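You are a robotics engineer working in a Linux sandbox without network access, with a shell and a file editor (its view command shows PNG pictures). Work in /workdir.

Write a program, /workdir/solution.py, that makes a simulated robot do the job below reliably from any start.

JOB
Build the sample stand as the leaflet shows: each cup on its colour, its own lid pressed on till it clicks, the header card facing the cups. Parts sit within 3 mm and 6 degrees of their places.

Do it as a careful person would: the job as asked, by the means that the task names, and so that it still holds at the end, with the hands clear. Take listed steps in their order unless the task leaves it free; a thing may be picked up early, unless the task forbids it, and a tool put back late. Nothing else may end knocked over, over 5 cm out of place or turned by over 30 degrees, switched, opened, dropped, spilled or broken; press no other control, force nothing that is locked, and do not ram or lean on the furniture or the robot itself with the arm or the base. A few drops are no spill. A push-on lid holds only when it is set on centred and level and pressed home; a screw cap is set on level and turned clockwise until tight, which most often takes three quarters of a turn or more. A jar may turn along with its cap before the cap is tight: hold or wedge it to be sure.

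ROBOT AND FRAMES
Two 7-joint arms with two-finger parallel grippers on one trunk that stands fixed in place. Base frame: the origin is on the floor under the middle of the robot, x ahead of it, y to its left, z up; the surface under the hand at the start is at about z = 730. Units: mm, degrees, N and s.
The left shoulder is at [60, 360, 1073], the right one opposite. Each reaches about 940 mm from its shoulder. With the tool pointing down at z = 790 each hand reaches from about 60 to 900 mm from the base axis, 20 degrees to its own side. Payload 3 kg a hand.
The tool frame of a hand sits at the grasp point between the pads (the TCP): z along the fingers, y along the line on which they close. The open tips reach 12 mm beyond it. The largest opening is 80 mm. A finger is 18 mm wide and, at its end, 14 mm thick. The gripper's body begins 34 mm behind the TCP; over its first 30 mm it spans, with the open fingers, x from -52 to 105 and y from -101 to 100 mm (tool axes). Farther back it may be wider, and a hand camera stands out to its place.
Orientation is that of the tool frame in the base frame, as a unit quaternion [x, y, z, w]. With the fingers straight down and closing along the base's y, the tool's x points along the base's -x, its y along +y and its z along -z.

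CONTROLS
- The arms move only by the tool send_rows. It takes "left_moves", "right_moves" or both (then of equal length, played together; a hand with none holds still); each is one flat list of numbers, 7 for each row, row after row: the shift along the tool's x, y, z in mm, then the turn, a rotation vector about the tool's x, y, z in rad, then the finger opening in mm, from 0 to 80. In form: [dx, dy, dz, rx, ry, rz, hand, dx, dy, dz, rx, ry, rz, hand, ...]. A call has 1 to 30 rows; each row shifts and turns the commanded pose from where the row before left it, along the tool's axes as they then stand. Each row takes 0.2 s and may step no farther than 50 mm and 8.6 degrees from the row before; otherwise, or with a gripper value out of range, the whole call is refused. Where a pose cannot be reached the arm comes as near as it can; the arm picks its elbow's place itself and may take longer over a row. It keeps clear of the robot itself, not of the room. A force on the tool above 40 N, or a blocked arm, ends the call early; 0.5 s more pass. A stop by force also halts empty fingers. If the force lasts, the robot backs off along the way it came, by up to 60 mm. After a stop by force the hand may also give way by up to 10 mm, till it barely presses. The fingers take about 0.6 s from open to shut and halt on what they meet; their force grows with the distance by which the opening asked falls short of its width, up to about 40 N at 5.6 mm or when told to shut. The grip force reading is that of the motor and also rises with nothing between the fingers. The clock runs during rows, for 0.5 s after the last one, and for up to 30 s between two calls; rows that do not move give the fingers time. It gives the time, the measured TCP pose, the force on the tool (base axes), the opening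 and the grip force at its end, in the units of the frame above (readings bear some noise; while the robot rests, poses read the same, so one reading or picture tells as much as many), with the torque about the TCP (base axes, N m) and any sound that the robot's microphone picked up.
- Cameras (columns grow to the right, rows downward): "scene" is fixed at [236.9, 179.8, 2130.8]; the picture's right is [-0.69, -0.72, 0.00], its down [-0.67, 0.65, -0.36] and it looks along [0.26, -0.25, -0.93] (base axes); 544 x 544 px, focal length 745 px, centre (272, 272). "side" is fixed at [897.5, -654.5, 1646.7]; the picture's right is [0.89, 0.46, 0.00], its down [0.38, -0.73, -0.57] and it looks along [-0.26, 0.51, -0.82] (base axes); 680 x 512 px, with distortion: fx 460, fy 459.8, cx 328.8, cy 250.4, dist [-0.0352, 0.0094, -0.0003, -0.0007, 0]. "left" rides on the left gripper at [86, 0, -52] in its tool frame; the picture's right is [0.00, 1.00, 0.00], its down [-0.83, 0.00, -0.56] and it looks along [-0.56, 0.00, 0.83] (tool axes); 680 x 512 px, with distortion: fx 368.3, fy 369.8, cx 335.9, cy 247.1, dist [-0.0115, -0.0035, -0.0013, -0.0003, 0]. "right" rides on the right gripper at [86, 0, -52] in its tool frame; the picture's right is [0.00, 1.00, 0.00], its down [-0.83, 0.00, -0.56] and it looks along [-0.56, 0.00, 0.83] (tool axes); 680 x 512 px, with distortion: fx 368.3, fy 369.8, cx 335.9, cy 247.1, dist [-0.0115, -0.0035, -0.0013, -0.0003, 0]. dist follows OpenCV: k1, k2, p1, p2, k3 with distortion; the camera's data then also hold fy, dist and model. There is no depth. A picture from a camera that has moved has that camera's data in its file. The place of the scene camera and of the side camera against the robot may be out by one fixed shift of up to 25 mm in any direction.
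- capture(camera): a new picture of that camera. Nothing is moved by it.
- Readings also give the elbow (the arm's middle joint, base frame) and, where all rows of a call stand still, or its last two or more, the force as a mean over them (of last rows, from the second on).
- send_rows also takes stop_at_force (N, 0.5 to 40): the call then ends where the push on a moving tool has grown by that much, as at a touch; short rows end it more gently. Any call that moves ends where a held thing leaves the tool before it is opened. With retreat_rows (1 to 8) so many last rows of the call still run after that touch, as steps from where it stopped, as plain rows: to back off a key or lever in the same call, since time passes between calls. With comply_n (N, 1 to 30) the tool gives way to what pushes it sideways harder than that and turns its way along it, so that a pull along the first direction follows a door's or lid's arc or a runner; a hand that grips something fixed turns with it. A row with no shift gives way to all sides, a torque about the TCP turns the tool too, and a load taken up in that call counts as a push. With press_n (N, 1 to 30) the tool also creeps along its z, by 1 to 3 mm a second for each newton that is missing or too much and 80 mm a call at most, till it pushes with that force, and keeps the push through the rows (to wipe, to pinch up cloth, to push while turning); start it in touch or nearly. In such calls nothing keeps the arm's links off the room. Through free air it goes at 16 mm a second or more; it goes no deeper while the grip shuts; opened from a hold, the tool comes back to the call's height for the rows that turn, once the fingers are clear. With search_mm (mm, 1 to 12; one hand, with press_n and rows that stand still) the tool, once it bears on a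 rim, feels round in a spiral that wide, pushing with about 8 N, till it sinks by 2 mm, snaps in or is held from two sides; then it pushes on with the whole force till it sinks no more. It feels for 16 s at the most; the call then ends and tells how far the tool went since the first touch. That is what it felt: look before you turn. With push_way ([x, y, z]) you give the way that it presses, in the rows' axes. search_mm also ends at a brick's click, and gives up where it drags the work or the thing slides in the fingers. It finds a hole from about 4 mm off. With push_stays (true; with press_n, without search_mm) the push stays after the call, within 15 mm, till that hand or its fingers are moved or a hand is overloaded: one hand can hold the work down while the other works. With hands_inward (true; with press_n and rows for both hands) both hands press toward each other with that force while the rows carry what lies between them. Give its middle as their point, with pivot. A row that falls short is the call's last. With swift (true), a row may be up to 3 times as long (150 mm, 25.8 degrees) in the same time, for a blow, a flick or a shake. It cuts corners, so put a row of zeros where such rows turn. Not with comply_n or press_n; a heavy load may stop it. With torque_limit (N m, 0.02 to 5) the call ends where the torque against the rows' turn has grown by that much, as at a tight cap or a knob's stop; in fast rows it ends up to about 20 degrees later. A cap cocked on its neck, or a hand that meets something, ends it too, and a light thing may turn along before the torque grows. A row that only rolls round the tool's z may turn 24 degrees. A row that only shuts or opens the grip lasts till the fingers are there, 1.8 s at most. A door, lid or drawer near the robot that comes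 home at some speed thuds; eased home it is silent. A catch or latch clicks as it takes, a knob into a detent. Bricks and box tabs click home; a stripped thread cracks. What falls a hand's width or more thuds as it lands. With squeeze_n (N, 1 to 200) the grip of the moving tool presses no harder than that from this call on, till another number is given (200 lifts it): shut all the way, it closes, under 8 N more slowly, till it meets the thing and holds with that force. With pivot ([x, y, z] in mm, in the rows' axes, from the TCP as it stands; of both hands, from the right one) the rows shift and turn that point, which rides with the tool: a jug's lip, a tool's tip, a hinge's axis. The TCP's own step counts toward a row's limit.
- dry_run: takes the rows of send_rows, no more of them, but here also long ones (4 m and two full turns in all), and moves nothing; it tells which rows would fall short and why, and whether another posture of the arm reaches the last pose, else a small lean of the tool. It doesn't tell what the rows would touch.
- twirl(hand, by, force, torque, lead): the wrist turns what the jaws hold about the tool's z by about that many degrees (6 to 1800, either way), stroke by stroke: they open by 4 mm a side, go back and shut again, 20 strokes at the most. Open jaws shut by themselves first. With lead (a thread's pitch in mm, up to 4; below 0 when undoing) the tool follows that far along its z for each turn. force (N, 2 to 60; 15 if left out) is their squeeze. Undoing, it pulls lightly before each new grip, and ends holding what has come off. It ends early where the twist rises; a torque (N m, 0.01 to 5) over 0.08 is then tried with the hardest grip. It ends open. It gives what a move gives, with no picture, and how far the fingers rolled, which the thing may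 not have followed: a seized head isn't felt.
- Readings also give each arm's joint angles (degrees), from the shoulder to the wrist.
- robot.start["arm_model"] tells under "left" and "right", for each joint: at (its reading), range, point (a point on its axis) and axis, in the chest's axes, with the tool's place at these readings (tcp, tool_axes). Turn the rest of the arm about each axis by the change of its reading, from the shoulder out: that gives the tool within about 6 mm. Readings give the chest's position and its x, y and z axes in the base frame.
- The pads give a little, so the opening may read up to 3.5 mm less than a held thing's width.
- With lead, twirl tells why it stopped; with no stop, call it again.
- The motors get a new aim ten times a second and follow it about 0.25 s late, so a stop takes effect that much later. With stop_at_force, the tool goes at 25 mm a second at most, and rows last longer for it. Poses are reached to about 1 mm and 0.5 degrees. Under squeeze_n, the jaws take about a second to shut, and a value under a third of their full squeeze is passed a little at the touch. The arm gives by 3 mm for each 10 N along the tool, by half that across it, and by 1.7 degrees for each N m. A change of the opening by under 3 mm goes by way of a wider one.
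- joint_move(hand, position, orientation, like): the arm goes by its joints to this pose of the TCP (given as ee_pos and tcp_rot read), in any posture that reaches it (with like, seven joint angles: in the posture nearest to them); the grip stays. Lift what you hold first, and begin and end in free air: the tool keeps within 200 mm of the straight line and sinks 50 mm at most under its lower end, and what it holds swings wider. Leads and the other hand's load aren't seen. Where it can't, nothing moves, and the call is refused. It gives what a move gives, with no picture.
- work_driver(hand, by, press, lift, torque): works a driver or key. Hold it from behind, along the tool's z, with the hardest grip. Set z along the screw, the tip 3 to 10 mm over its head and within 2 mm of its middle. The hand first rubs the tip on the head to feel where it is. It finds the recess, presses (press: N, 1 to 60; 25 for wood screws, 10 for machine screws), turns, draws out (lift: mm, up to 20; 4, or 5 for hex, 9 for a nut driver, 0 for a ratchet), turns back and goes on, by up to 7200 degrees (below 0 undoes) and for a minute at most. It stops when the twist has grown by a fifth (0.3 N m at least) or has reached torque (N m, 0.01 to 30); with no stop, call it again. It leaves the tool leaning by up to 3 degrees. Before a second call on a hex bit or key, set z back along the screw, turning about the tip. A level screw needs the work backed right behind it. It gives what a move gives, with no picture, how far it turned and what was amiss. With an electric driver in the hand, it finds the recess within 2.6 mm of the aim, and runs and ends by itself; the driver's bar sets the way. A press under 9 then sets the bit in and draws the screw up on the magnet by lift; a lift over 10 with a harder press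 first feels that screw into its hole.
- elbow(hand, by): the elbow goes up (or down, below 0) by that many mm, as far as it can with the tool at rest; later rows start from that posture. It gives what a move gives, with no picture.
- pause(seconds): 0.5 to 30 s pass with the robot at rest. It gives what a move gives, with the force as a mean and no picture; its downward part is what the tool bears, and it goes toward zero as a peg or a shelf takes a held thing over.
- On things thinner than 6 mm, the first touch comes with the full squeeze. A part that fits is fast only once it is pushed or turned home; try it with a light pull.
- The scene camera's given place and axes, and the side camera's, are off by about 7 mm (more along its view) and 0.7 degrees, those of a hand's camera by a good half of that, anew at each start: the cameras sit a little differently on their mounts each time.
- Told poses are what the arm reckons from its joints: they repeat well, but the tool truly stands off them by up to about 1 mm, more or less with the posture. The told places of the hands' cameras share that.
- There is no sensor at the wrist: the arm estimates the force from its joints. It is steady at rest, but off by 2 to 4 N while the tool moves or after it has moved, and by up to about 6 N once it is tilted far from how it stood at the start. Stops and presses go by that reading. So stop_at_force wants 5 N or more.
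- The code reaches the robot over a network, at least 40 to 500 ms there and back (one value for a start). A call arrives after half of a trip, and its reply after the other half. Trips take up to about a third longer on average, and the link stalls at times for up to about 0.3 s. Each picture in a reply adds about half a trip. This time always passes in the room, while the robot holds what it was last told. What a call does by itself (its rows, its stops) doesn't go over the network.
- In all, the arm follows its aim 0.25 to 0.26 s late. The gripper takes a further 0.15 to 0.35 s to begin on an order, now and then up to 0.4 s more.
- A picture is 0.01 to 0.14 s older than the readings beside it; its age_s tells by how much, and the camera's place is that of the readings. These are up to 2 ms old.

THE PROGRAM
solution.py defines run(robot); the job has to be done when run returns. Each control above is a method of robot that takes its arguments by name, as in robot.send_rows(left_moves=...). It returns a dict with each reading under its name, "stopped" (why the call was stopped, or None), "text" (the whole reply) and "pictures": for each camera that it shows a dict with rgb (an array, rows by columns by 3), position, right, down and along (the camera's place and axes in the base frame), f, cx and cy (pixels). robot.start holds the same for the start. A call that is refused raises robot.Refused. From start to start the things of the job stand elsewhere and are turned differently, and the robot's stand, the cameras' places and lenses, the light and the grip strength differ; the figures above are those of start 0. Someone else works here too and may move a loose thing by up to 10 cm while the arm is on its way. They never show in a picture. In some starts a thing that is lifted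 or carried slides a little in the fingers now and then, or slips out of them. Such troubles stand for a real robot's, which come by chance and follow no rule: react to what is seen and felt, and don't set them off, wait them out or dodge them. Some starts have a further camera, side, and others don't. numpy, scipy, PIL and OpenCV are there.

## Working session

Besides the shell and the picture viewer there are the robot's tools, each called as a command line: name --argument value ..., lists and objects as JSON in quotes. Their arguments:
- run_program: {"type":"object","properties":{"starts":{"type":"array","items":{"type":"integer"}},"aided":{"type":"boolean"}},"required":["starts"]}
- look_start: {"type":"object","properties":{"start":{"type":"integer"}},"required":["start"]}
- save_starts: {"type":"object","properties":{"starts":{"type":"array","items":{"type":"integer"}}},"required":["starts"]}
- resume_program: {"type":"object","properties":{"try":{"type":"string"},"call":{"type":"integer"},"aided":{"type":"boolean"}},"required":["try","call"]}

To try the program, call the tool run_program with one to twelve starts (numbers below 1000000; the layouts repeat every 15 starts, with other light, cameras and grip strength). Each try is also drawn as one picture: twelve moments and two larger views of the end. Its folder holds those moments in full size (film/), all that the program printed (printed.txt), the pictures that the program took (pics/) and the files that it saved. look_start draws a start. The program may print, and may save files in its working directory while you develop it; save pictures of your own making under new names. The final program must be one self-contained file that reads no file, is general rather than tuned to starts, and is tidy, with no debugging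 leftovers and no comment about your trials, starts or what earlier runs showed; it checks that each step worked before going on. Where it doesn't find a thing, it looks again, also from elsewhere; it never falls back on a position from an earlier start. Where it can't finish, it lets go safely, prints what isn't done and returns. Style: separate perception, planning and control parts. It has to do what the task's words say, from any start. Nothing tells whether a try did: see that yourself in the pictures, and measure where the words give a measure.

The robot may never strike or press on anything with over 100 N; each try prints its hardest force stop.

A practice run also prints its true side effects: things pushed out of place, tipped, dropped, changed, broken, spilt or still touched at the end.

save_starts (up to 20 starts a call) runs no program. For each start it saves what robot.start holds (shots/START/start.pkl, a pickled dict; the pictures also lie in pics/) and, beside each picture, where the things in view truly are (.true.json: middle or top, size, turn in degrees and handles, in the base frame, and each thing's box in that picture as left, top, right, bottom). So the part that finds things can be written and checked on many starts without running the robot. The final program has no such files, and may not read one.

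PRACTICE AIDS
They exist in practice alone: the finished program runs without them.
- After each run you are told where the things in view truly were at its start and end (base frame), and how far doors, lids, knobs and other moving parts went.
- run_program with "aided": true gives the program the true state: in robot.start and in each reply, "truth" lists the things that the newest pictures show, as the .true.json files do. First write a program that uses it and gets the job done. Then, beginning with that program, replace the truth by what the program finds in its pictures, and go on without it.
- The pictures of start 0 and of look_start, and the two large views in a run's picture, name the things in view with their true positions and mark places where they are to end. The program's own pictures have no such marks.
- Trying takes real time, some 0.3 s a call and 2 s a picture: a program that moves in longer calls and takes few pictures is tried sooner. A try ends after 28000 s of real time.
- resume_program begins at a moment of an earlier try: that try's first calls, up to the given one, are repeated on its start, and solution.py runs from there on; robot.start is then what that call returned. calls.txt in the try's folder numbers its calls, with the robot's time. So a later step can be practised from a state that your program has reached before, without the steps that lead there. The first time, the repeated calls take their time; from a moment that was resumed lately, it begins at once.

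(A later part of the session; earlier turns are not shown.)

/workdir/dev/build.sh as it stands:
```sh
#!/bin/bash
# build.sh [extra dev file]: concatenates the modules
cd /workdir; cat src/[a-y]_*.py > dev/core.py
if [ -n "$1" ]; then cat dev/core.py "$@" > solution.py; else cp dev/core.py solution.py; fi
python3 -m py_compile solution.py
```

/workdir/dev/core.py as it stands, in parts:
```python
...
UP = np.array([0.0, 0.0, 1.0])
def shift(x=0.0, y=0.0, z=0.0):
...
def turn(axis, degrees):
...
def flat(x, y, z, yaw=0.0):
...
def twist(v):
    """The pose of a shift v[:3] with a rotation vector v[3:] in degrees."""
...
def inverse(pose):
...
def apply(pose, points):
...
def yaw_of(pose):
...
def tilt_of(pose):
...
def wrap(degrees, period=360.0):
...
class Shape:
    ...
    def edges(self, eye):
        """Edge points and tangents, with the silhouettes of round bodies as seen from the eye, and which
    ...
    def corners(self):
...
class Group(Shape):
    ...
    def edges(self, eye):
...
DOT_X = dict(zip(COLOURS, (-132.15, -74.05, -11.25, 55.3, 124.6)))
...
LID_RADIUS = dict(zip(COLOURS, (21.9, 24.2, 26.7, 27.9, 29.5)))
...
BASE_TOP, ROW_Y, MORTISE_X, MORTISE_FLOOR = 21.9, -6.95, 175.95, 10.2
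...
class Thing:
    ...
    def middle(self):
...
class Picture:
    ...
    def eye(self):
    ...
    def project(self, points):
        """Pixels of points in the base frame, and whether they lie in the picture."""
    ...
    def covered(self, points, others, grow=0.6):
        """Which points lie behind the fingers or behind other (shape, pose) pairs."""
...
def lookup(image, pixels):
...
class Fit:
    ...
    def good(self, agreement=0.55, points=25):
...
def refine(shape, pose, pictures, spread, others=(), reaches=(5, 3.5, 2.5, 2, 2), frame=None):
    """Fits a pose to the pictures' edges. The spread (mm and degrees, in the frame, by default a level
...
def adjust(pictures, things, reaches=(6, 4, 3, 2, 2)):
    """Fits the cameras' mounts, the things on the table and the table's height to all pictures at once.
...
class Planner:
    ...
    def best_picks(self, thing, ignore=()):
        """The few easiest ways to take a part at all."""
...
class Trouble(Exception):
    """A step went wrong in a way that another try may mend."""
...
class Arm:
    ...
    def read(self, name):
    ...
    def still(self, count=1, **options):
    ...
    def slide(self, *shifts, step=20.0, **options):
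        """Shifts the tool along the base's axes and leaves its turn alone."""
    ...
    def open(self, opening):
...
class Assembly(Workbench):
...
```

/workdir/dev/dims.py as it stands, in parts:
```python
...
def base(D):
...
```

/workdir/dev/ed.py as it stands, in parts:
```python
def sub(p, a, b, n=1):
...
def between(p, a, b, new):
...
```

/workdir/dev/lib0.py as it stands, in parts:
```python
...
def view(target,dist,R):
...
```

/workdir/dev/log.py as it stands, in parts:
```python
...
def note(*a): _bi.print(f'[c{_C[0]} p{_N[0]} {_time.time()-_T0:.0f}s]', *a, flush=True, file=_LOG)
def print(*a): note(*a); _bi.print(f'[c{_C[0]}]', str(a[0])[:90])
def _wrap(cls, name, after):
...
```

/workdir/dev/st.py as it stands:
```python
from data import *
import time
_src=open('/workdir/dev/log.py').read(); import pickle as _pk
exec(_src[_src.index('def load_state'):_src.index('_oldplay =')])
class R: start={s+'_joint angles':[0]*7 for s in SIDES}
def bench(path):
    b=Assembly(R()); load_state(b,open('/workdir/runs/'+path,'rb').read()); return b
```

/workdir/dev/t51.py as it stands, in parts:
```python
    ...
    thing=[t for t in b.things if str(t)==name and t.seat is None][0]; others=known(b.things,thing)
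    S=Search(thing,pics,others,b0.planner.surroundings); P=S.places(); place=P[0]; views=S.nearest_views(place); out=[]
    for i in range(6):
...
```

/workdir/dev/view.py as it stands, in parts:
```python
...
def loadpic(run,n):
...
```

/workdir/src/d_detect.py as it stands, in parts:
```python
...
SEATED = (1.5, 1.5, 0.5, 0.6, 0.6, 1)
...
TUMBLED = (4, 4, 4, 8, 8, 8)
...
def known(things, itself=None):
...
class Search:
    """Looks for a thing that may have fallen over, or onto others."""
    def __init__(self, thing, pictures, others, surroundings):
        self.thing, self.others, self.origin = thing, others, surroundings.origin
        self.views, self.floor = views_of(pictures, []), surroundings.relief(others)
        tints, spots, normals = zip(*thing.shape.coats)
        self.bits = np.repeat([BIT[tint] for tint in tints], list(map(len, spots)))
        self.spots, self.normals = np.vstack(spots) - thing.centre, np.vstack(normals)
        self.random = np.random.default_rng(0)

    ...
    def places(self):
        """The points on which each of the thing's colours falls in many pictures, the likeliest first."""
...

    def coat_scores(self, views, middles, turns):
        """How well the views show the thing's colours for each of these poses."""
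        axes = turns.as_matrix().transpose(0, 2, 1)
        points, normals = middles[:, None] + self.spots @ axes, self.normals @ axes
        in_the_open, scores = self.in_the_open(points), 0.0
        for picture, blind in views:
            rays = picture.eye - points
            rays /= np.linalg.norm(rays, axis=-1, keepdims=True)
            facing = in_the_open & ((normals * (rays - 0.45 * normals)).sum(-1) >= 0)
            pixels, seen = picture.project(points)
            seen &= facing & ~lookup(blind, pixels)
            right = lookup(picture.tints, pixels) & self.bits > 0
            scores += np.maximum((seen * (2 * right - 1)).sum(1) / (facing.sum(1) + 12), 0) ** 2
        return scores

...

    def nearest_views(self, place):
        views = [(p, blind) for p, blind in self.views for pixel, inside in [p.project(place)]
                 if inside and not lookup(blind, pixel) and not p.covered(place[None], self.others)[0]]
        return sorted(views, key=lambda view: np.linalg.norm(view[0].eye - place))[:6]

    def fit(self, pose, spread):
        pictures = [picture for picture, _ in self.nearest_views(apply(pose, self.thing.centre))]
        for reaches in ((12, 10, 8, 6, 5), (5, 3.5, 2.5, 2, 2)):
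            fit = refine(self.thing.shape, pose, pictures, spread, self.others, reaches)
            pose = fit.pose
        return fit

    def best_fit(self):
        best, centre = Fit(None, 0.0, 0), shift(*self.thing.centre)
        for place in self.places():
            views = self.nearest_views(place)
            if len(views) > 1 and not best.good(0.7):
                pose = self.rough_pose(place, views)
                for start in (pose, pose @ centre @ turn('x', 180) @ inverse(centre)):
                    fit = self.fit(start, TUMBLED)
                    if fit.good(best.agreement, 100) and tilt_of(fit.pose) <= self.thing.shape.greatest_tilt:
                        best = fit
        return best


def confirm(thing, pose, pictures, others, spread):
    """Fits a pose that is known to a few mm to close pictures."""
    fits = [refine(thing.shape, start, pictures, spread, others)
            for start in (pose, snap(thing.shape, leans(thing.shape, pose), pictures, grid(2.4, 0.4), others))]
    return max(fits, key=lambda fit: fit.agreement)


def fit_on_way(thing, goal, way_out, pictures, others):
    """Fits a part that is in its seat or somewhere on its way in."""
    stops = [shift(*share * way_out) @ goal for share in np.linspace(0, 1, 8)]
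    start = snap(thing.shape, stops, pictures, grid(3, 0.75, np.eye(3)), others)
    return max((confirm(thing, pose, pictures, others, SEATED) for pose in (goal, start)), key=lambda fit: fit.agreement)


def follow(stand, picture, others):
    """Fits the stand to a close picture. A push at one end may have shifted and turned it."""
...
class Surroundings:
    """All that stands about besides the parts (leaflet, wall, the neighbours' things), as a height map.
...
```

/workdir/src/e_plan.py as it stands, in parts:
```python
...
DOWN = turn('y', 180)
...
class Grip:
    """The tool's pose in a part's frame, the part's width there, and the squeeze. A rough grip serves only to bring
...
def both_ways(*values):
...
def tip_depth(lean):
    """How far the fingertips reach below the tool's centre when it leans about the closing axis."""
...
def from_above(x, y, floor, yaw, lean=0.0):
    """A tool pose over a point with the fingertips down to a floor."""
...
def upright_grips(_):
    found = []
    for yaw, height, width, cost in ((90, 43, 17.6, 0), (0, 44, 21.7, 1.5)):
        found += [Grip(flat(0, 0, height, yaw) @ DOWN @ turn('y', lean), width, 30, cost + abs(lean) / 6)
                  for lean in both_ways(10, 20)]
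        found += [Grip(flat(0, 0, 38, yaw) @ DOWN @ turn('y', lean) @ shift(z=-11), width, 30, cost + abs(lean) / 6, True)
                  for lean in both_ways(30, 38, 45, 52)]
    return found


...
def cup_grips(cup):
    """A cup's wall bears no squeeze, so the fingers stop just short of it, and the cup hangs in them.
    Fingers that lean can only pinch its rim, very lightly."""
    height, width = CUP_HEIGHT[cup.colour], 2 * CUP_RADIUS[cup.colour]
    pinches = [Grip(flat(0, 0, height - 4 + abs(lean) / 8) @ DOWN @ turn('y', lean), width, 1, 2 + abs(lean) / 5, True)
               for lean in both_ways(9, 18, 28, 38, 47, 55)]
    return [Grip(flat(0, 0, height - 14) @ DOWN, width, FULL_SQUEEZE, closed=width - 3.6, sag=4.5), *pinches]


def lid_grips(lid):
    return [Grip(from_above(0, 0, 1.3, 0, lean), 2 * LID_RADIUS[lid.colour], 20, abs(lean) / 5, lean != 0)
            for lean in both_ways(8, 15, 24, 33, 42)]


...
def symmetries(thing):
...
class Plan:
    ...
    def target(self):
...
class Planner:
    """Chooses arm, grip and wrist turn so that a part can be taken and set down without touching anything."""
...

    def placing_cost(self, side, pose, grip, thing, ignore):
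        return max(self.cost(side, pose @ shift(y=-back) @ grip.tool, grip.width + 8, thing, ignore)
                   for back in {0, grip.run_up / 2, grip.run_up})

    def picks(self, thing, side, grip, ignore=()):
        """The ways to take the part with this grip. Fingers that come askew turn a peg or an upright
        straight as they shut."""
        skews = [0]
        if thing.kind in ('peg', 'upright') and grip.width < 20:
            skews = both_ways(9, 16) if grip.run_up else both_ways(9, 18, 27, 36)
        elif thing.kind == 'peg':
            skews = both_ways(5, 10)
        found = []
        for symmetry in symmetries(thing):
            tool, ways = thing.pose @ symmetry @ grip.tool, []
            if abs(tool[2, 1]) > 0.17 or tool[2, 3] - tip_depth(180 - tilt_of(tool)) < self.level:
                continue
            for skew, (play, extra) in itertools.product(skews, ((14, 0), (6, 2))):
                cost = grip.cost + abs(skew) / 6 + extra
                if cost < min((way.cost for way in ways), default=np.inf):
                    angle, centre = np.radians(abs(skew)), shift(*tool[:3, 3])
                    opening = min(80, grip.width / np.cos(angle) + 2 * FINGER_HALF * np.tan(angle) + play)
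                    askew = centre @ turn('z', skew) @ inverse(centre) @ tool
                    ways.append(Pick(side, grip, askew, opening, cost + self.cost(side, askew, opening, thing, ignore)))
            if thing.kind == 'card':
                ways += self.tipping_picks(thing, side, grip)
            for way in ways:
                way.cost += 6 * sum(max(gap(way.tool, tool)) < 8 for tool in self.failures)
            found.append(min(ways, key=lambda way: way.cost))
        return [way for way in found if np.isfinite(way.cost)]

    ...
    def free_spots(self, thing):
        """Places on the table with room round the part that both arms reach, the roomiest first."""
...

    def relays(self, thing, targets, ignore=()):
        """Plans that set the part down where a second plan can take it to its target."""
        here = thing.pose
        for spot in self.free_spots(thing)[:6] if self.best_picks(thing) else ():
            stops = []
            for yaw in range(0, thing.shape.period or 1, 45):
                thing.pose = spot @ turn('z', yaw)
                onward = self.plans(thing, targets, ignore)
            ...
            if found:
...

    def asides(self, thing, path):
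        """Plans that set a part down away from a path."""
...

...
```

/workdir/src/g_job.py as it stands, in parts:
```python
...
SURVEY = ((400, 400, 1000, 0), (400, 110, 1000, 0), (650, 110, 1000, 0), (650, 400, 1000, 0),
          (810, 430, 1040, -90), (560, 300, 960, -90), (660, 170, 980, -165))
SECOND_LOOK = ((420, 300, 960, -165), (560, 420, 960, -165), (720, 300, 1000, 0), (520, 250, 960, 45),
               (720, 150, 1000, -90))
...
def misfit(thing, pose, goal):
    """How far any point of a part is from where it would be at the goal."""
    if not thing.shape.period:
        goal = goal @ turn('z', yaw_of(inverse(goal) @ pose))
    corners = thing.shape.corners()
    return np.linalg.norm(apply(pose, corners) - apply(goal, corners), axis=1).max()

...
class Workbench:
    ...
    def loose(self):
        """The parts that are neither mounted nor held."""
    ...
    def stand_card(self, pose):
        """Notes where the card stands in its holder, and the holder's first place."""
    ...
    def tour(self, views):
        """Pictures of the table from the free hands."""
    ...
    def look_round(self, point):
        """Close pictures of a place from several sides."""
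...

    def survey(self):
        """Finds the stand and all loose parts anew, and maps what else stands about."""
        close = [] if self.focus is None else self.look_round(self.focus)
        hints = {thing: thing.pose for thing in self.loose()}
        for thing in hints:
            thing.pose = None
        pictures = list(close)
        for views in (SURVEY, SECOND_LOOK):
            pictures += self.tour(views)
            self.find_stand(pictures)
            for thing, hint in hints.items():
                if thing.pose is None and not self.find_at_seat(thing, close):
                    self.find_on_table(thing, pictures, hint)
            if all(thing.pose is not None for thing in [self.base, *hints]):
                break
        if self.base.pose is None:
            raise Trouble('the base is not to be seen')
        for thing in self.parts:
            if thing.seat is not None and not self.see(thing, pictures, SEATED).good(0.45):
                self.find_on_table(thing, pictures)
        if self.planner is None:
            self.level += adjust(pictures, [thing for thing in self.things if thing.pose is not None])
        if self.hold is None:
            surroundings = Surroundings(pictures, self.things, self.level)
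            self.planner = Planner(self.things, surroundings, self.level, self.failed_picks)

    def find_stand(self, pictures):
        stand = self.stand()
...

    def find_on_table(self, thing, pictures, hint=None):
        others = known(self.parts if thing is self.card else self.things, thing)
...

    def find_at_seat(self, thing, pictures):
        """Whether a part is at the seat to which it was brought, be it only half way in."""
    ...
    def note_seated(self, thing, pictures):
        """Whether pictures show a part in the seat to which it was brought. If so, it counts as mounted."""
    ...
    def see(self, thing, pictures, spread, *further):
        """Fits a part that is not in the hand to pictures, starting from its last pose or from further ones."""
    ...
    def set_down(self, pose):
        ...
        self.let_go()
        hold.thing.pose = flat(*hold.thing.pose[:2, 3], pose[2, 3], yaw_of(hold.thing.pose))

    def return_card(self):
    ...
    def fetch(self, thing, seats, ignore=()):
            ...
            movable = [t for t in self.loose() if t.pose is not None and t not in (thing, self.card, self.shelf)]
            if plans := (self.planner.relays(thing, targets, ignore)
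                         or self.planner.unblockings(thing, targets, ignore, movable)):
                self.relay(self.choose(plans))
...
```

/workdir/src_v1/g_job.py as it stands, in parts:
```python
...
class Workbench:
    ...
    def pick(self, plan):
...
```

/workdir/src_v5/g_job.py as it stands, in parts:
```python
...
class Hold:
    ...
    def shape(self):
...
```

View /tmp/v.png

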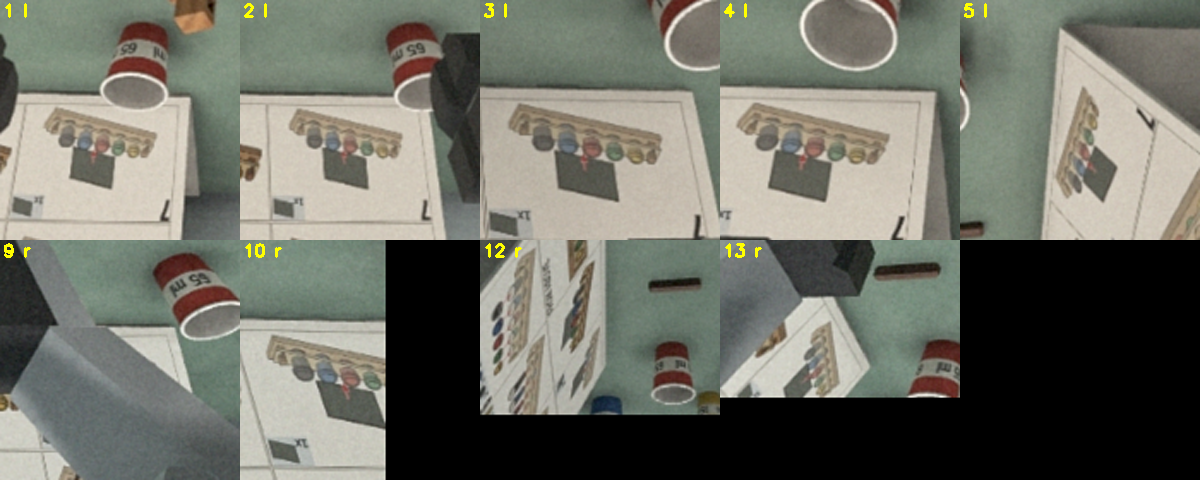

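```bash
cd /workdir/dev; python3 - <<'EOF'
from ed import *
between('src/d_detect.py', '    def coat_scores', 'def confirm(', '''    def nearest_views(self, place):
        views = [(p, blind) for p, blind in self.views for pixel, inside in [p.project(place)]
                 if inside and not lookup(blind, pixel) and not p.covered(place[None], self.others)[0]]
        return sorted(views, key=lambda view: np.linalg.norm(view[0].eye - place))[:6]

    def coat_scores(self, views, poses):
        """From 0 to 1 for each pose: how well the views show the thing's colours there."""
        axes = poses[:, :3, :3].transpose(0, 2, 1)
        points, normals = poses[:, None, :3, 3] + self.spots @ axes, self.normals @ axes
        in_the_open, scores = self.in_the_open(points), []
        for picture, blind in views:
            rays = picture.eye - points
            rays /= np.linalg.norm(rays, axis=-1, keepdims=True)
            pixels, seen = picture.project(points)
            seen &= in_the_open & ((normals * (rays - 0.45 * normals)).sum(-1) >= 0) & ~lookup(blind, pixels)
            right = lookup(picture.tints, pixels) & self.bits > 0
            scores.append(np.maximum((seen * (2 * right - 1)).sum(1) / (seen.sum(1) + 10), 0))
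        above_table = (points[..., 2] > self.origin[2] - 1).mean(1)
        upright_enough = poses[:, 2, 2] >= np.cos(np.radians(self.thing.shape.greatest_tilt))
        return np.mean(scores, axis=0) * above_table ** 2 * upright_enough

    def scattered(self, poses, shifts, turns):
        """The poses, shifted and turned about the thing's middle by chance: by about so many mm and degrees."""
        moves = self.random.normal(0, [shifts] * 3 + [turns] * 3, (len(poses), 6))
        return poses @ shift(*self.thing.centre) @ np.array([twist(move) for move in moves]) @ shift(*-self.thing.centre)

    def rough_pose(self, place, views):
        """Breeds poses near a place from those that fit the colours best."""
        radius = self.thing.radius
        poses = self.scattered([shift(*place - self.thing.centre)] * 2500, radius / 3, 90)
        for scatter in np.geomspace(20, 1, 14):
            best = poses[np.argsort(-self.coat_scores(views, poses))[:50]]
            poses = np.r_[best, self.scattered(np.repeat(best, 9, axis=0), radius * scatter / 80, scatter)]
        return poses[0]

    def rate(self, pose):
        """Fits a rough pose to the edges. Returns how well edges and colours bear it out, and the fitted pose."""
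        views = self.nearest_views(apply(pose, self.thing.centre))
        if len(views) < 2:
            return 0.0, pose
        for reaches in ((12, 10, 8, 6, 5), (5, 3.5, 2.5, 2, 2)):
            fit = refine(self.thing.shape, pose, [picture for picture, _ in views], TUMBLED, self.others, reaches)
            pose = fit.pose
        return fit.agreement * self.coat_scores(views, pose[None])[0], pose

    def find(self):
        """The rating of the pose that the pictures bear out best, and that pose."""
        found, centre = [(0.0, None)], shift(*self.thing.centre)
        for place in self.places():
            if len(views := self.nearest_views(place)) > 1:
                pose = self.rough_pose(place, views)
                found += map(self.rate, (pose, pose @ centre @ turn('x', 180) @ inverse(centre)))
        best = max(found, key=lambda entry: entry[0])
        for _ in range(16 if best[0] else 0):
            best = max(best, self.rate(self.scattered([best[1]], 1.5, 12)[0]), key=lambda entry: entry[0])
        return best


''')
sub('src/d_detect.py', "np.vstack(spots) - thing.centre, np.vstack(normals)", "np.vstack(spots), np.vstack(normals)")
EOF
cd ..; dev/build.sh; cd dev; python3 - <<'EOF'
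s=open('t51.py').read()
i=s.index('    S=Search(')
s=s[:i]+'''    S=Search(thing,pics,others,b0.planner.surroundings); t0=time.time(); out=[]
    for i in range(2):
        r,pose=S.find(); out.append(f'{r:.2f} {apply(pose,thing.centre).round(1)} @{tilt_of(pose):.0f}')
    t1=time.time()
    false=Search(thing,pics,others+[(thing.shape,pose)],b0.planner.surroundings).find()
    print(run,name,thing.pose is not None and thing.middle.round(),out,f'{(t1-t0)/2:.0f}s next best {false[0]:.2f}',false[1] is not None and false[1][:3,3].round(),flush=True)
'''
open('t51.py','w').write(s)
EOF
timeout 570 python3 t51.py
```

```text
032_start24 yellow cup False ['0.53 [606.2 191.9 787. ] @35', '0.53 [606.2 191.9 787. ] @35'] 19s next best 0.23 [ 865. -568.  748.]
031_start17 blue cup [582.  11. 779.] ['0.56 [582.3  11.2 779.7] @0', '0.55 [582.3  11.1 779.7] @0'] 14s next best 0.19 [911.  64. 765.]
030_start22 black cup False ['0.55 [487.7 125.7 796.6] @31', '0.55 [487.7 125.7 796.6] @31'] 16s next best 0.09 [194. 264. 815.]
040_start24 red cup False ['0.58 [724.2 155.3 751. ] @83', '0.58 [724.1 155.3 751. ] @83'] 15s next best 0.22 [ 872. -533.  763.]
032_start24 black lid [ 366. -202.  736.] ['0.61 [ 365.5 -201.7  736.1] @1', '0.62 [ 365.4 -201.9  736.2] @1'] 9s next best 0.19 [290.  92. 819.]
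032_start24 red lid [ 632. -204.  736.] ['0.53 [ 632.4 -203.4  735.2] @2', '0.50 [ 632.4 -203.6  735.8] @0'] 11s next best 0.07 [ 850. -493.  736.]
040_start24 peg [394. 151. 734.] ['0.63 [394.1 150.7 733.9] @2', '0.62 [394.1 150.8 734.1] @3'] 9s next best 0.36 [848. 235. 746.]
040_start25 peg [765. 144. 734.] ['0.56 [765.1 143.4 734.5] @4', '0.54 [764.9 143.6 734.7] @2'] 10s next best 0.33 [906. 239. 832.]
040_start26 upright [789. 115. 757.] ['0.58 [788.5 114.6 757.3] @0', '0.58 [788.5 114.6 757.3] @0'] 9s next best 0.17 [460.  75. 750.]
040_start26 shelf [704. -11. 734.] ['0.52 [703.9 -10.9 734.3] @1', '0.67 [703.7 -10.8 734.5] @0'] 14s next best 0.04 [963. -74. 802.]
040_start25 shelf [661.  22. 734.] ['0.62 [661.4  22.4 734. ] @0', '0.37 [661.7  22.7 737.7] @9'] 16s next best 0.17 [810. 519. 774.]
040_start25 yellow lid [ 399. -221.  737.] ['0.57 [ 399.4 -220.9  736.3] @1', '0.57 [ 399.4 -220.9  736.3] @1'] 9s next best 0.08 [ 406. -227.  750.]
```

```bash
cd /workdir/dev; python3 - <<'EOF'
from ed import *
sub('src/d_detect.py', '''        for _ in range(16 if best[0] else 0):
            best = max(best, self.rate(self.scattered([best[1]], 1.5, 12)[0]), key=lambda entry: entry[0])
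        return best
''', '''        for scatter in np.geomspace(15, 2, 20) if best[0] else ():
            best = max(best, self.rate(self.scattered([best[1]], 1.5, scatter)[0]), key=lambda entry: entry[0])
        return best


def at_rest(shape, pose, level):
    """A fitted pose, set flat if it nearly is so on the table. A round thing's y is made level."""
    if tilt_of(pose) < 7 and abs(pose[2, 3] - level) < 3:
        return flat(*pose[:2, 3], level, yaw_of(pose))
    return pose if shape.period else pose @ turn('z', np.degrees(np.arctan2(pose[2, 1], pose[2, 0])))
''')
between('src/g_job.py', '    def survey(self):', '    def find_stand(', '''    def survey(self):
        """Finds the stand and all loose parts anew, and maps what else stands about."""
        close = [] if self.focus is None else self.look_round(self.focus)
        hints = {thing: thing.pose for thing in self.loose()}
        for thing in hints:
            thing.pose = None
        pictures = list(close)
        for views in (SURVEY, SECOND_LOOK):
            pictures += self.tour(views)
            self.find_stand(pictures)
            for thing, hint in hints.items():
                if thing.pose is None and not self.find_at_seat(thing, close):
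                    self.locate(thing, pictures, hint)
            if complete := all(thing.pose is not None for thing in [self.base, *hints]):
                break
        if self.base.pose is None:
            raise Trouble('the base is not to be seen')
        for thing in self.parts:
            if thing.seat is not None and not self.see(thing, pictures, SEATED).good(0.45):
                self.locate(thing, pictures)
        if self.planner is None:
            self.level += adjust(pictures, [thing for thing in self.things if thing.pose is not None])
        if self.planner is None or (complete and self.hold is None):
            surroundings = Surroundings(pictures, self.things, self.level)
            self.planner = Planner(self.things, surroundings, self.level, self.failed_picks)

''')
between('src/g_job.py', '    def find_on_table(', '    def find_at_seat(', '''    def locate(self, thing, pictures, hint=None):
        """Finds a part standing on the table or, failing that, wherever it has fallen."""
        others = known(self.parts if thing is self.card else self.things, thing)
        backing, pose = find(thing, pictures, others, self.level, hint)
        if backing < 1.0 and self.planner is not None and thing.shape.coats:
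            rating, fallen = Search(thing, pictures, others, self.planner.surroundings).find()
            if rating > 0.42:
                backing, pose = 1.0, at_rest(thing.shape, fallen, self.level)
        if backing < (0.3 if thing.seat is None else 1.0):
            return
        if thing.tried_seat is not None and misfit(thing, pose, self.base.pose @ thing.tried_seat) < 4:
            thing.pose = pose
            if thing.seat is not None or (thing.kind != 'lid' and self.note_seated(thing, pictures)):
                return
        thing.pose, thing.seat, thing.tried_seat, thing.way_out = pose, None, None, None
        if thing is self.card:
            self.stand_card(pose)

''')
sub('src/g_job.py', 'self.find_on_table(', 'self.locate(')
sub('src/g_job.py', '''    if not thing.shape.period:
        goal = goal @ turn('z', yaw_of(inverse(goal) @ pose))
''', '''    yaw = yaw_of(inverse(goal) @ pose)
    goal = goal @ turn('z', yaw - wrap(yaw, thing.shape.period) if thing.shape.period else yaw)
''')
sub('src/e_plan.py', '''        found = []
        for symmetry in symmetries(thing):
            tool, ways''', '''        found = []
        for symmetry in [] if grip.sag and tilt_of(thing.pose) > 8 else symmetries(thing):
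            tool, ways''')
sub('src/e_plan.py', '''    return [Grip(from_above(0, 0, 1.3, 0, lean), 2 * LID_RADIUS[lid.colour], 20, abs(lean) / 5, lean != 0)
            for lean in both_ways(8, 15, 24, 33, 42)]''', '''    return [Grip(from_above(0, 0, floor, 0, lean), 2 * LID_RADIUS[lid.colour], 20, cost + abs(lean) / 5, bool(lean or cost))
            for floor, cost in ((1.3, 0), (2.6, 5)) for lean in both_ways(8, 15, 24, 33, 42)]''')
EOF
cat >> log.py <<'EOF'
_wrap(Search, 'find', lambda r, self: note('  SEARCH', self.thing, round(r[0], 2), None if r[1] is None else (apply(r[1], self.thing.centre).round(1), round(tilt_of(r[1]), 1))))
EOF
cd ..; dev/build.sh; cd dev; cat > t52.py <<'EOF'
from st import *
from view import loadpic
import re
CASES=[('032_start24',379,69,99,'yellow cup'),('031_start17',354,71,88,'blue cup'),('030_start22',474,119,147,'black cup'),('040_start24',696,158,173,'red cup')]
for run,st,a,z,name in CASES:
    first=min(int(re.findall(r'(\d+)\.pkl',f)[0]) for f in glob.glob(f'/workdir/runs/{run}/state_*.pkl'))
    b0=bench(f'{run}/state_{first}.pkl'); b=bench(f'{run}/state_{st or first}.pkl'); pics=[loadpic(run,n) for n in range(a,z+1)]
    b.planner.surroundings=b0.planner.surroundings
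    c=[t for t in b.things if str(t)==name and t.seat is None][0]; seat=flat(DOT_X[c.colour],ROW_Y,BASE_TOP); c.pose=None; c.tried_seat=seat
    b.locate(c,pics); print(name,c.middle,tilt_of(c.pose),c.seat is not None)
    if c.seat is not None: continue
    t0=time.time(); targets=[(b.base.pose@seat@y,0) for y in symmetries(c)]
    plans=b.planner.plans(c,targets,[b.shelf]) or b.planner.relays(c,targets,[b.shelf])
    for p in plans[:3]: print('  ',p.pick.side,round(p.cost,1),'grip lean',round(180-tilt_of(p.pick.grip.tool)),'pick lean',round(180-tilt_of(p.pick.tool)),p.pick.opening,p.target[:3,3],round(time.time()-t0))
EOF
python3 t52.py
```

```text
yellow cup [606.17 191.85 787.02] 34.83463729551294 False
   left 8.1 grip lean 0 pick lean 35 54.8 [380.     0.   729.44] 3
   left 8.1 grip lean 0 pick lean 35 54.8 [380.     0.   729.44] 3
   left 8.1 grip lean 0 pick lean 35 54.8 [380.     0.   729.44] 3
blue cup [582.28  11.02 779.03] 3.071212617370677e-05 True
black cup [487.73 125.72 796.64] 31.270801474356336 False
   left 2.0 grip lean 0 pick lean 31 70.0 [692.    24.   730.26] 1
   left 2.1 grip lean 0 pick lean 31 70.0 [692.    24.   730.26] 1
   left 2.1 grip lean 0 pick lean 31 70.0 [692.    24.   730.26] 1
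red cup [724.15 155.31 751.01] 83.00348032676747 False
```

```bash
cd /workdir/dev; cat > t53.py <<'EOF'
from st import *
b0=bench('040_start24/state_59.pkl') if 0 else None
b=bench('040_start24/state_696.pkl')
import re
first=min(int(re.findall(r'(\d+)\.pkl',f)[0]) for f in glob.glob(f'/workdir/runs/040_start24/state_*.pkl'))
b.planner.surroundings=bench(f'040_start24/state_{first}.pkl').planner.surroundings
c=b.cups[2]; P=b.planner; seat=flat(DOT_X[c.colour],ROW_Y,BASE_TOP); targets=[(b.base.pose@seat@y,0) for y in symmetries(c)]
for t in b.things: print(t, t.pose is not None and t.middle.round(),end='; ')
print()
for place in ((724,155),(450,150),(450,-50)):
  for yaw in range(0,360,45):
    c.pose=flat(*place,751,yaw)@turn('y',83)@shift(*-c.centre); t0=time.time()
    picks=P.best_picks(c); r=P.relays(c,targets,[b.shelf])
    print(place,yaw,[(p.side[0],round(p.cost,1),round(180-tilt_of(p.grip.tool))) for p in picks[:3]],r and (r[0].pick.side,round(r[0].cost,1),round(180-tilt_of(r[0].pick.grip.tool)),r[0].target[:2,3]),round(time.time()-t0),flush=True)
EOF
timeout 500 python3 t53.py
```

```text
base [613.  61. 741.]; shelf [606.  61. 772.]; card [ 841. -241.  793.]; yellow cup [612. 193. 772.]; green cup [609. 135. 774.]; red cup False; blue cup [599. 397. 757.]; black cup [695. 333. 761.]; upright [613. 238. 767.]; upright [ 598. -114.  767.]; yellow lid [ 474. -139.  736.]; green lid [ 488. -276.  736.]; red lid [ 632. -203.  736.]; blue lid [ 737. -265.  736.]; black lid [ 366. -202.  736.]; peg [ 599. -114.  782.]; peg [613. 238. 782.]; holder [ 841. -241.  740.]; 
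(724, 155) 0 [] [] 0
(724, 155) 45 [('l', np.float64(18.6), 55), ('l', np.float64(18.9), 55)] ('left', np.float64(19.0), 55, array([380.,   0.])) 1
(724, 155) 90 [] [] 0
(724, 155) 135 [] [] 0
(724, 155) 180 [] [] 1
(724, 155) 225 [] [] 1
(724, 155) 270 [] [] 1
(724, 155) 315 [] [] 0
(450, 150) 0 [('l', 13.0, 55), ('l', np.float64(13.4), 47), ('r', np.float64(13.8), 55)] [] 7
(450, 150) 45 [('l', np.float64(19.2), 55), ('l', np.float64(19.2), 55), ('r', np.float64(20.5), 55)] ('left', np.float64(19.3), 55, array([380.,   0.])) 2
(450, 150) 90 [('l', np.float64(10.1), 38), ('l', np.float64(15.1), 28)] ('left', np.float64(11.4), 38, array([380.,   0.])) 1
(450, 150) 135 [('r', np.float64(10.9), 38), ('r', np.float64(12.2), 47), ('l', np.float64(14.9), 38)] ('right', np.float64(12.3), 38, array([380.,   0.])) 2
(450, 150) 180 [('l', np.float64(10.1), 38), ('r', np.float64(10.8), 38), ('l', np.float64(15.1), 28)] ('left', np.float64(11.4), 38, array([380.,   0.])) 1
(450, 150) 225 [('l', np.float64(10.1), 38), ('r', np.float64(10.7), 38), ('l', np.float64(15.1), 28)] ('left', np.float64(11.4), 38, array([380.,   0.])) 1
(450, 150) 270 [('l', np.float64(10.3), 38), ('r', np.float64(13.9), 38), ('l', np.float64(15.1), 28)] ('left', np.float64(11.6), 38, array([380.,   0.])) 2
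(450, 150) 315 [('l', np.float64(16.5), 55), ('r', np.float64(17.1), 55), ('l', np.float64(18.6), 47)] [] 6
(450, -50) 0 [('r', np.float64(13.3), 55), ('r', np.float64(13.4), 47), ('l', np.float64(13.6), 55)] [] 5
(450, -50) 45 [] [] 1
(450, -50) 90 [('r', np.float64(11.3), 38), ('r', np.float64(11.9), 47), ('l', np.float64(12.7), 38)] ('right', np.float64(12.7), 38, array([380.,   0.])) 2
(450, -50) 135 [('r', np.float64(10.1), 38), ('l', np.float64(10.3), 38), ('r', np.float64(15.1), 28)] ('right', np.float64(11.4), 38, array([380.,   0.])) 1
(450, -50) 180 [('r', np.float64(10.1), 38), ('l', np.float64(10.3), 38), ('r', np.float64(15.1), 28)] ('right', np.float64(11.4), 38, array([380.,   0.])) 1
(450, -50) 225 [('l', np.float64(10.4), 38), ('l', np.float64(15.4), 28), ('r', np.float64(16.1), 38)] ('left', np.float64(11.8), 38, array([380.,   0.])) 1
(450, -50) 270 [('l', np.float64(13.4), 55), ('l', np.float64(13.5), 47), ('r', np.float64(14.3), 47)] ('right', np.float64(18.9), 55, array([380.,   0.])) 2
(450, -50) 315 [('r', np.float64(19.3), 55), ('l', np.float64(19.7), 55)] [] 5
```

```bash
cd /workdir/dev; python3 - <<'EOF'
from ed import *
between('src/e_plan.py', '    def relays(self', '    def asides(', '''    def stopovers(self, thing, stance, yaws, onward):
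        """Plans that set the part down on a free spot, in a stance and so turned that there are onward plans."""
        here = thing.pose
        for spot in self.free_spots(thing)[:6] if self.best_picks(thing) else ():
            stops = []
            for yaw in yaws:
                thing.pose = spot @ turn('z', yaw) @ stance
                if plans := onward(spot):
                    stops += [(thing.pose @ symmetry, plans[0].cost) for symmetry in symmetries(thing)]
            thing.pose = here
            if stops and (found := self.plans(thing, stops, rough=True)):
                return found
        return []

    def relays(self, thing, targets, ignore=()):
        """Plans that stand the part where a second plan can take it to its target."""
        return self.stopovers(thing, np.eye(4), range(0, thing.shape.period or 1, 45),
                              lambda _: self.plans(thing, targets, ignore))

    def turnings(self, thing):
        """Plans that lay a fallen part down again, so turned that a hand can stand it up."""
        if tilt_of(thing.pose) < 60:
            return []
        stance = shift(*-thing.middle[:2], -apply(thing.pose, thing.shape.corners())[:, 2].min()) @ thing.pose
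        return self.stopovers(thing, stance, range(0, 360, 45), lambda spot: self.plans(
            thing, [(spot @ symmetry, 0) for symmetry in symmetries(thing)], rough=True))

''')
sub('src/e_plan.py', '''    def placing_cost(self, side, pose, grip, thing, ignore):
''', '''    def upright_enough(self, tool):
        """Whether the fingers stand side by side, and above the table."""
        return abs(tool[2, 1]) < 0.17 and tool[2, 3] - tip_depth(180 - tilt_of(tool)) > self.level

    def placing_cost(self, side, pose, grip, thing, ignore):
        if not self.upright_enough(pose @ grip.tool) and tilt_of(pose) > 20:
            return np.inf
''')
sub('src/e_plan.py', "            if abs(tool[2, 1]) > 0.17 or tool[2, 3] - tip_depth(180 - tilt_of(tool)) < self.level:\n", "            if not self.upright_enough(tool):\n")
sub('src/e_plan.py', "both_ways(30, 38, 45, 52)]", "both_ways(30, 38, 45, 52, 70, 90)]")
sub('src/e_plan.py', '''height - 4 + abs(lean) / 8) @ DOWN @ turn('y', lean), width, 1, 2 + abs(lean) / 5, True)
               for lean in both_ways(9, 18, 28, 38, 47, 55)]''', '''height - 4 + min(abs(lean) / 8, 5)) @ DOWN @ turn('y', lean), width, 1,
                    2 + abs(lean) / 5, True) for lean in both_ways(9, 18, 28, 38, 47, 55, 68, 83, 98)]''')
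sub('src/g_job.py', '''            if plans := (self.planner.relays(thing, targets, ignore)
''', '''            if plans := (self.planner.relays(thing, targets, ignore) or self.planner.turnings(thing)
''')
sub('src/g_job.py', '''        hold.thing.pose = flat(*hold.thing.pose[:2, 3], pose[2, 3], yaw_of(hold.thing.pose))
''', '''        hold.thing.pose = pose
''')
EOF
cd ..; dev/build.sh; cd dev; sed -i 's/r=P.relays(c,targets,\[b.shelf\])/r=P.relays(c,targets,[b.shelf]) or P.turnings(c)/; s/r\[0\].target\[:2,3\])/r[0].target[:3,3].round(),round(tilt_of(r[0].target)))/; s/for place in .*/for place in ((724,155),(450,150)):/' t53.py; timeout 550 python3 t53.py
```

```text
base [613.  61. 741.]; shelf [606.  61. 772.]; card [ 841. -241.  793.]; yellow cup [612. 193. 772.]; green cup [609. 135. 774.]; red cup False; blue cup [599. 397. 757.]; black cup [695. 333. 761.]; upright [613. 238. 767.]; upright [ 598. -114.  767.]; yellow lid [ 474. -139.  736.]; green lid [ 488. -276.  736.]; red lid [ 632. -203.  736.]; blue lid [ 737. -265.  736.]; black lid [ 366. -202.  736.]; peg [ 599. -114.  782.]; peg [613. 238. 782.]; holder [ 841. -241.  740.]; 
(724, 155) 0 [('l', np.float64(15.9), 68)] ('left', np.float64(27.4), 68, array([356.,   0., 748.]), 83) 9
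(724, 155) 45 [('l', np.float64(15.6), 68), ('l', np.float64(15.6), 68), ('l', np.float64(17.6), 55)] ('left', np.float64(16.0), 68, array([380.,   0., 729.]), 0) 1
(724, 155) 90 [] [] 1
(724, 155) 135 [('l', np.float64(28.7), 98)] ('left', np.float64(40.2), 98, array([397., -17., 748.]), 83) 9
(724, 155) 180 [('l', np.float64(19.7), 83)] ('left', np.float64(31.2), 83, array([404.,   0., 748.]), 83) 12
(724, 155) 225 [] [] 1
(724, 155) 270 [] [] 1
(724, 155) 315 [('l', np.float64(15.7), 68)] ('left', np.float64(27.2), 68, array([363.,  17., 748.]), 83) 8
(450, 150) 0 [('l', 13.0, 55), ('l', np.float64(13.0), 47), ('r', np.float64(13.8), 55)] ('left', np.float64(24.5), 55, array([356.,   0., 748.]), 83) 15
(450, 150) 45 [('l', np.float64(16.1), 68), ('l', np.float64(16.1), 68), ('r', np.float64(16.9), 68)] ('left', np.float64(16.4), 68, array([380.,   0., 729.]), 0) 2
(450, 150) 90 [('l', np.float64(10.1), 38), ('l', np.float64(15.1), 28)] ('left', np.float64(11.4), 38, array([380.,   0., 729.]), 0) 1
(450, 150) 135 [('r', np.float64(10.9), 38), ('r', np.float64(12.2), 47), ('l', np.float64(14.9), 38)] ('right', np.float64(12.3), 38, array([380.,   0., 729.]), 0) 2
(450, 150) 180 [('l', np.float64(10.1), 38), ('r', np.float64(10.8), 38), ('l', np.float64(15.1), 28)] ('left', np.float64(11.4), 38, array([380.,   0., 729.]), 0) 2
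(450, 150) 225 [('l', np.float64(10.1), 38), ('r', np.float64(10.7), 38), ('l', np.float64(15.1), 28)] ('left', np.float64(11.4), 38, array([380.,   0., 729.]), 0) 2
(450, 150) 270 [('l', np.float64(10.3), 38), ('r', np.float64(13.9), 38), ('l', np.float64(15.1), 28)] ('left', np.float64(11.6), 38, array([380.,   0., 729.]), 0) 2
(450, 150) 315 [('l', np.float64(15.6), 55), ('l', np.float64(15.9), 68), ('r', np.float64(16.3), 55)] ('right', np.float64(20.3), 68, array([380.,   0., 729.]), 0) 3
```

```bash
cd /workdir; cat > dev/drop.py <<'EOF'
_DROPS = {}
def _choose(self, robot):
    rng = _DROPS['rng'] = np.random.default_rng(int(abs(robot.start['left_ee_pos'][0] * robot.start['right_ee_pos'][1])))
    for group in (self.cups, self.lids, [*self.uprights, *self.pegs, self.shelf]):
        _DROPS[group[rng.integers(len(group))]] = True
_wrap(Workbench, '__init__', lambda r, self, robot: _choose(self, robot))
_oldaim = Assembly.aim
def _aim(self, picture, seat, receiver):
    hold, rng = self.hold, _DROPS['rng']
    if _DROPS.pop(hold.thing, False):
        angle, far = rng.uniform(0, 2 * np.pi), rng.uniform(4, 30)
        way = far * np.array([np.cos(angle), np.sin(angle), 0])
        hold.arm.slide(8 * UP, way)
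        print(f'DROP {hold.thing} {way.round()}')
        before = hold.arm.opening
        hold.arm.open(hold.grip.width + 10); hold.arm.still(3); hold.arm.slide(25 * UP); hold.arm.open(before)
        raise Trouble('dropped for practice')
    return _oldaim(self, picture, seat, receiver)
Assembly.aim = _aim
EOF
dev/build.sh dev/log.py dev/drop.py
```

```text
(no output)
```

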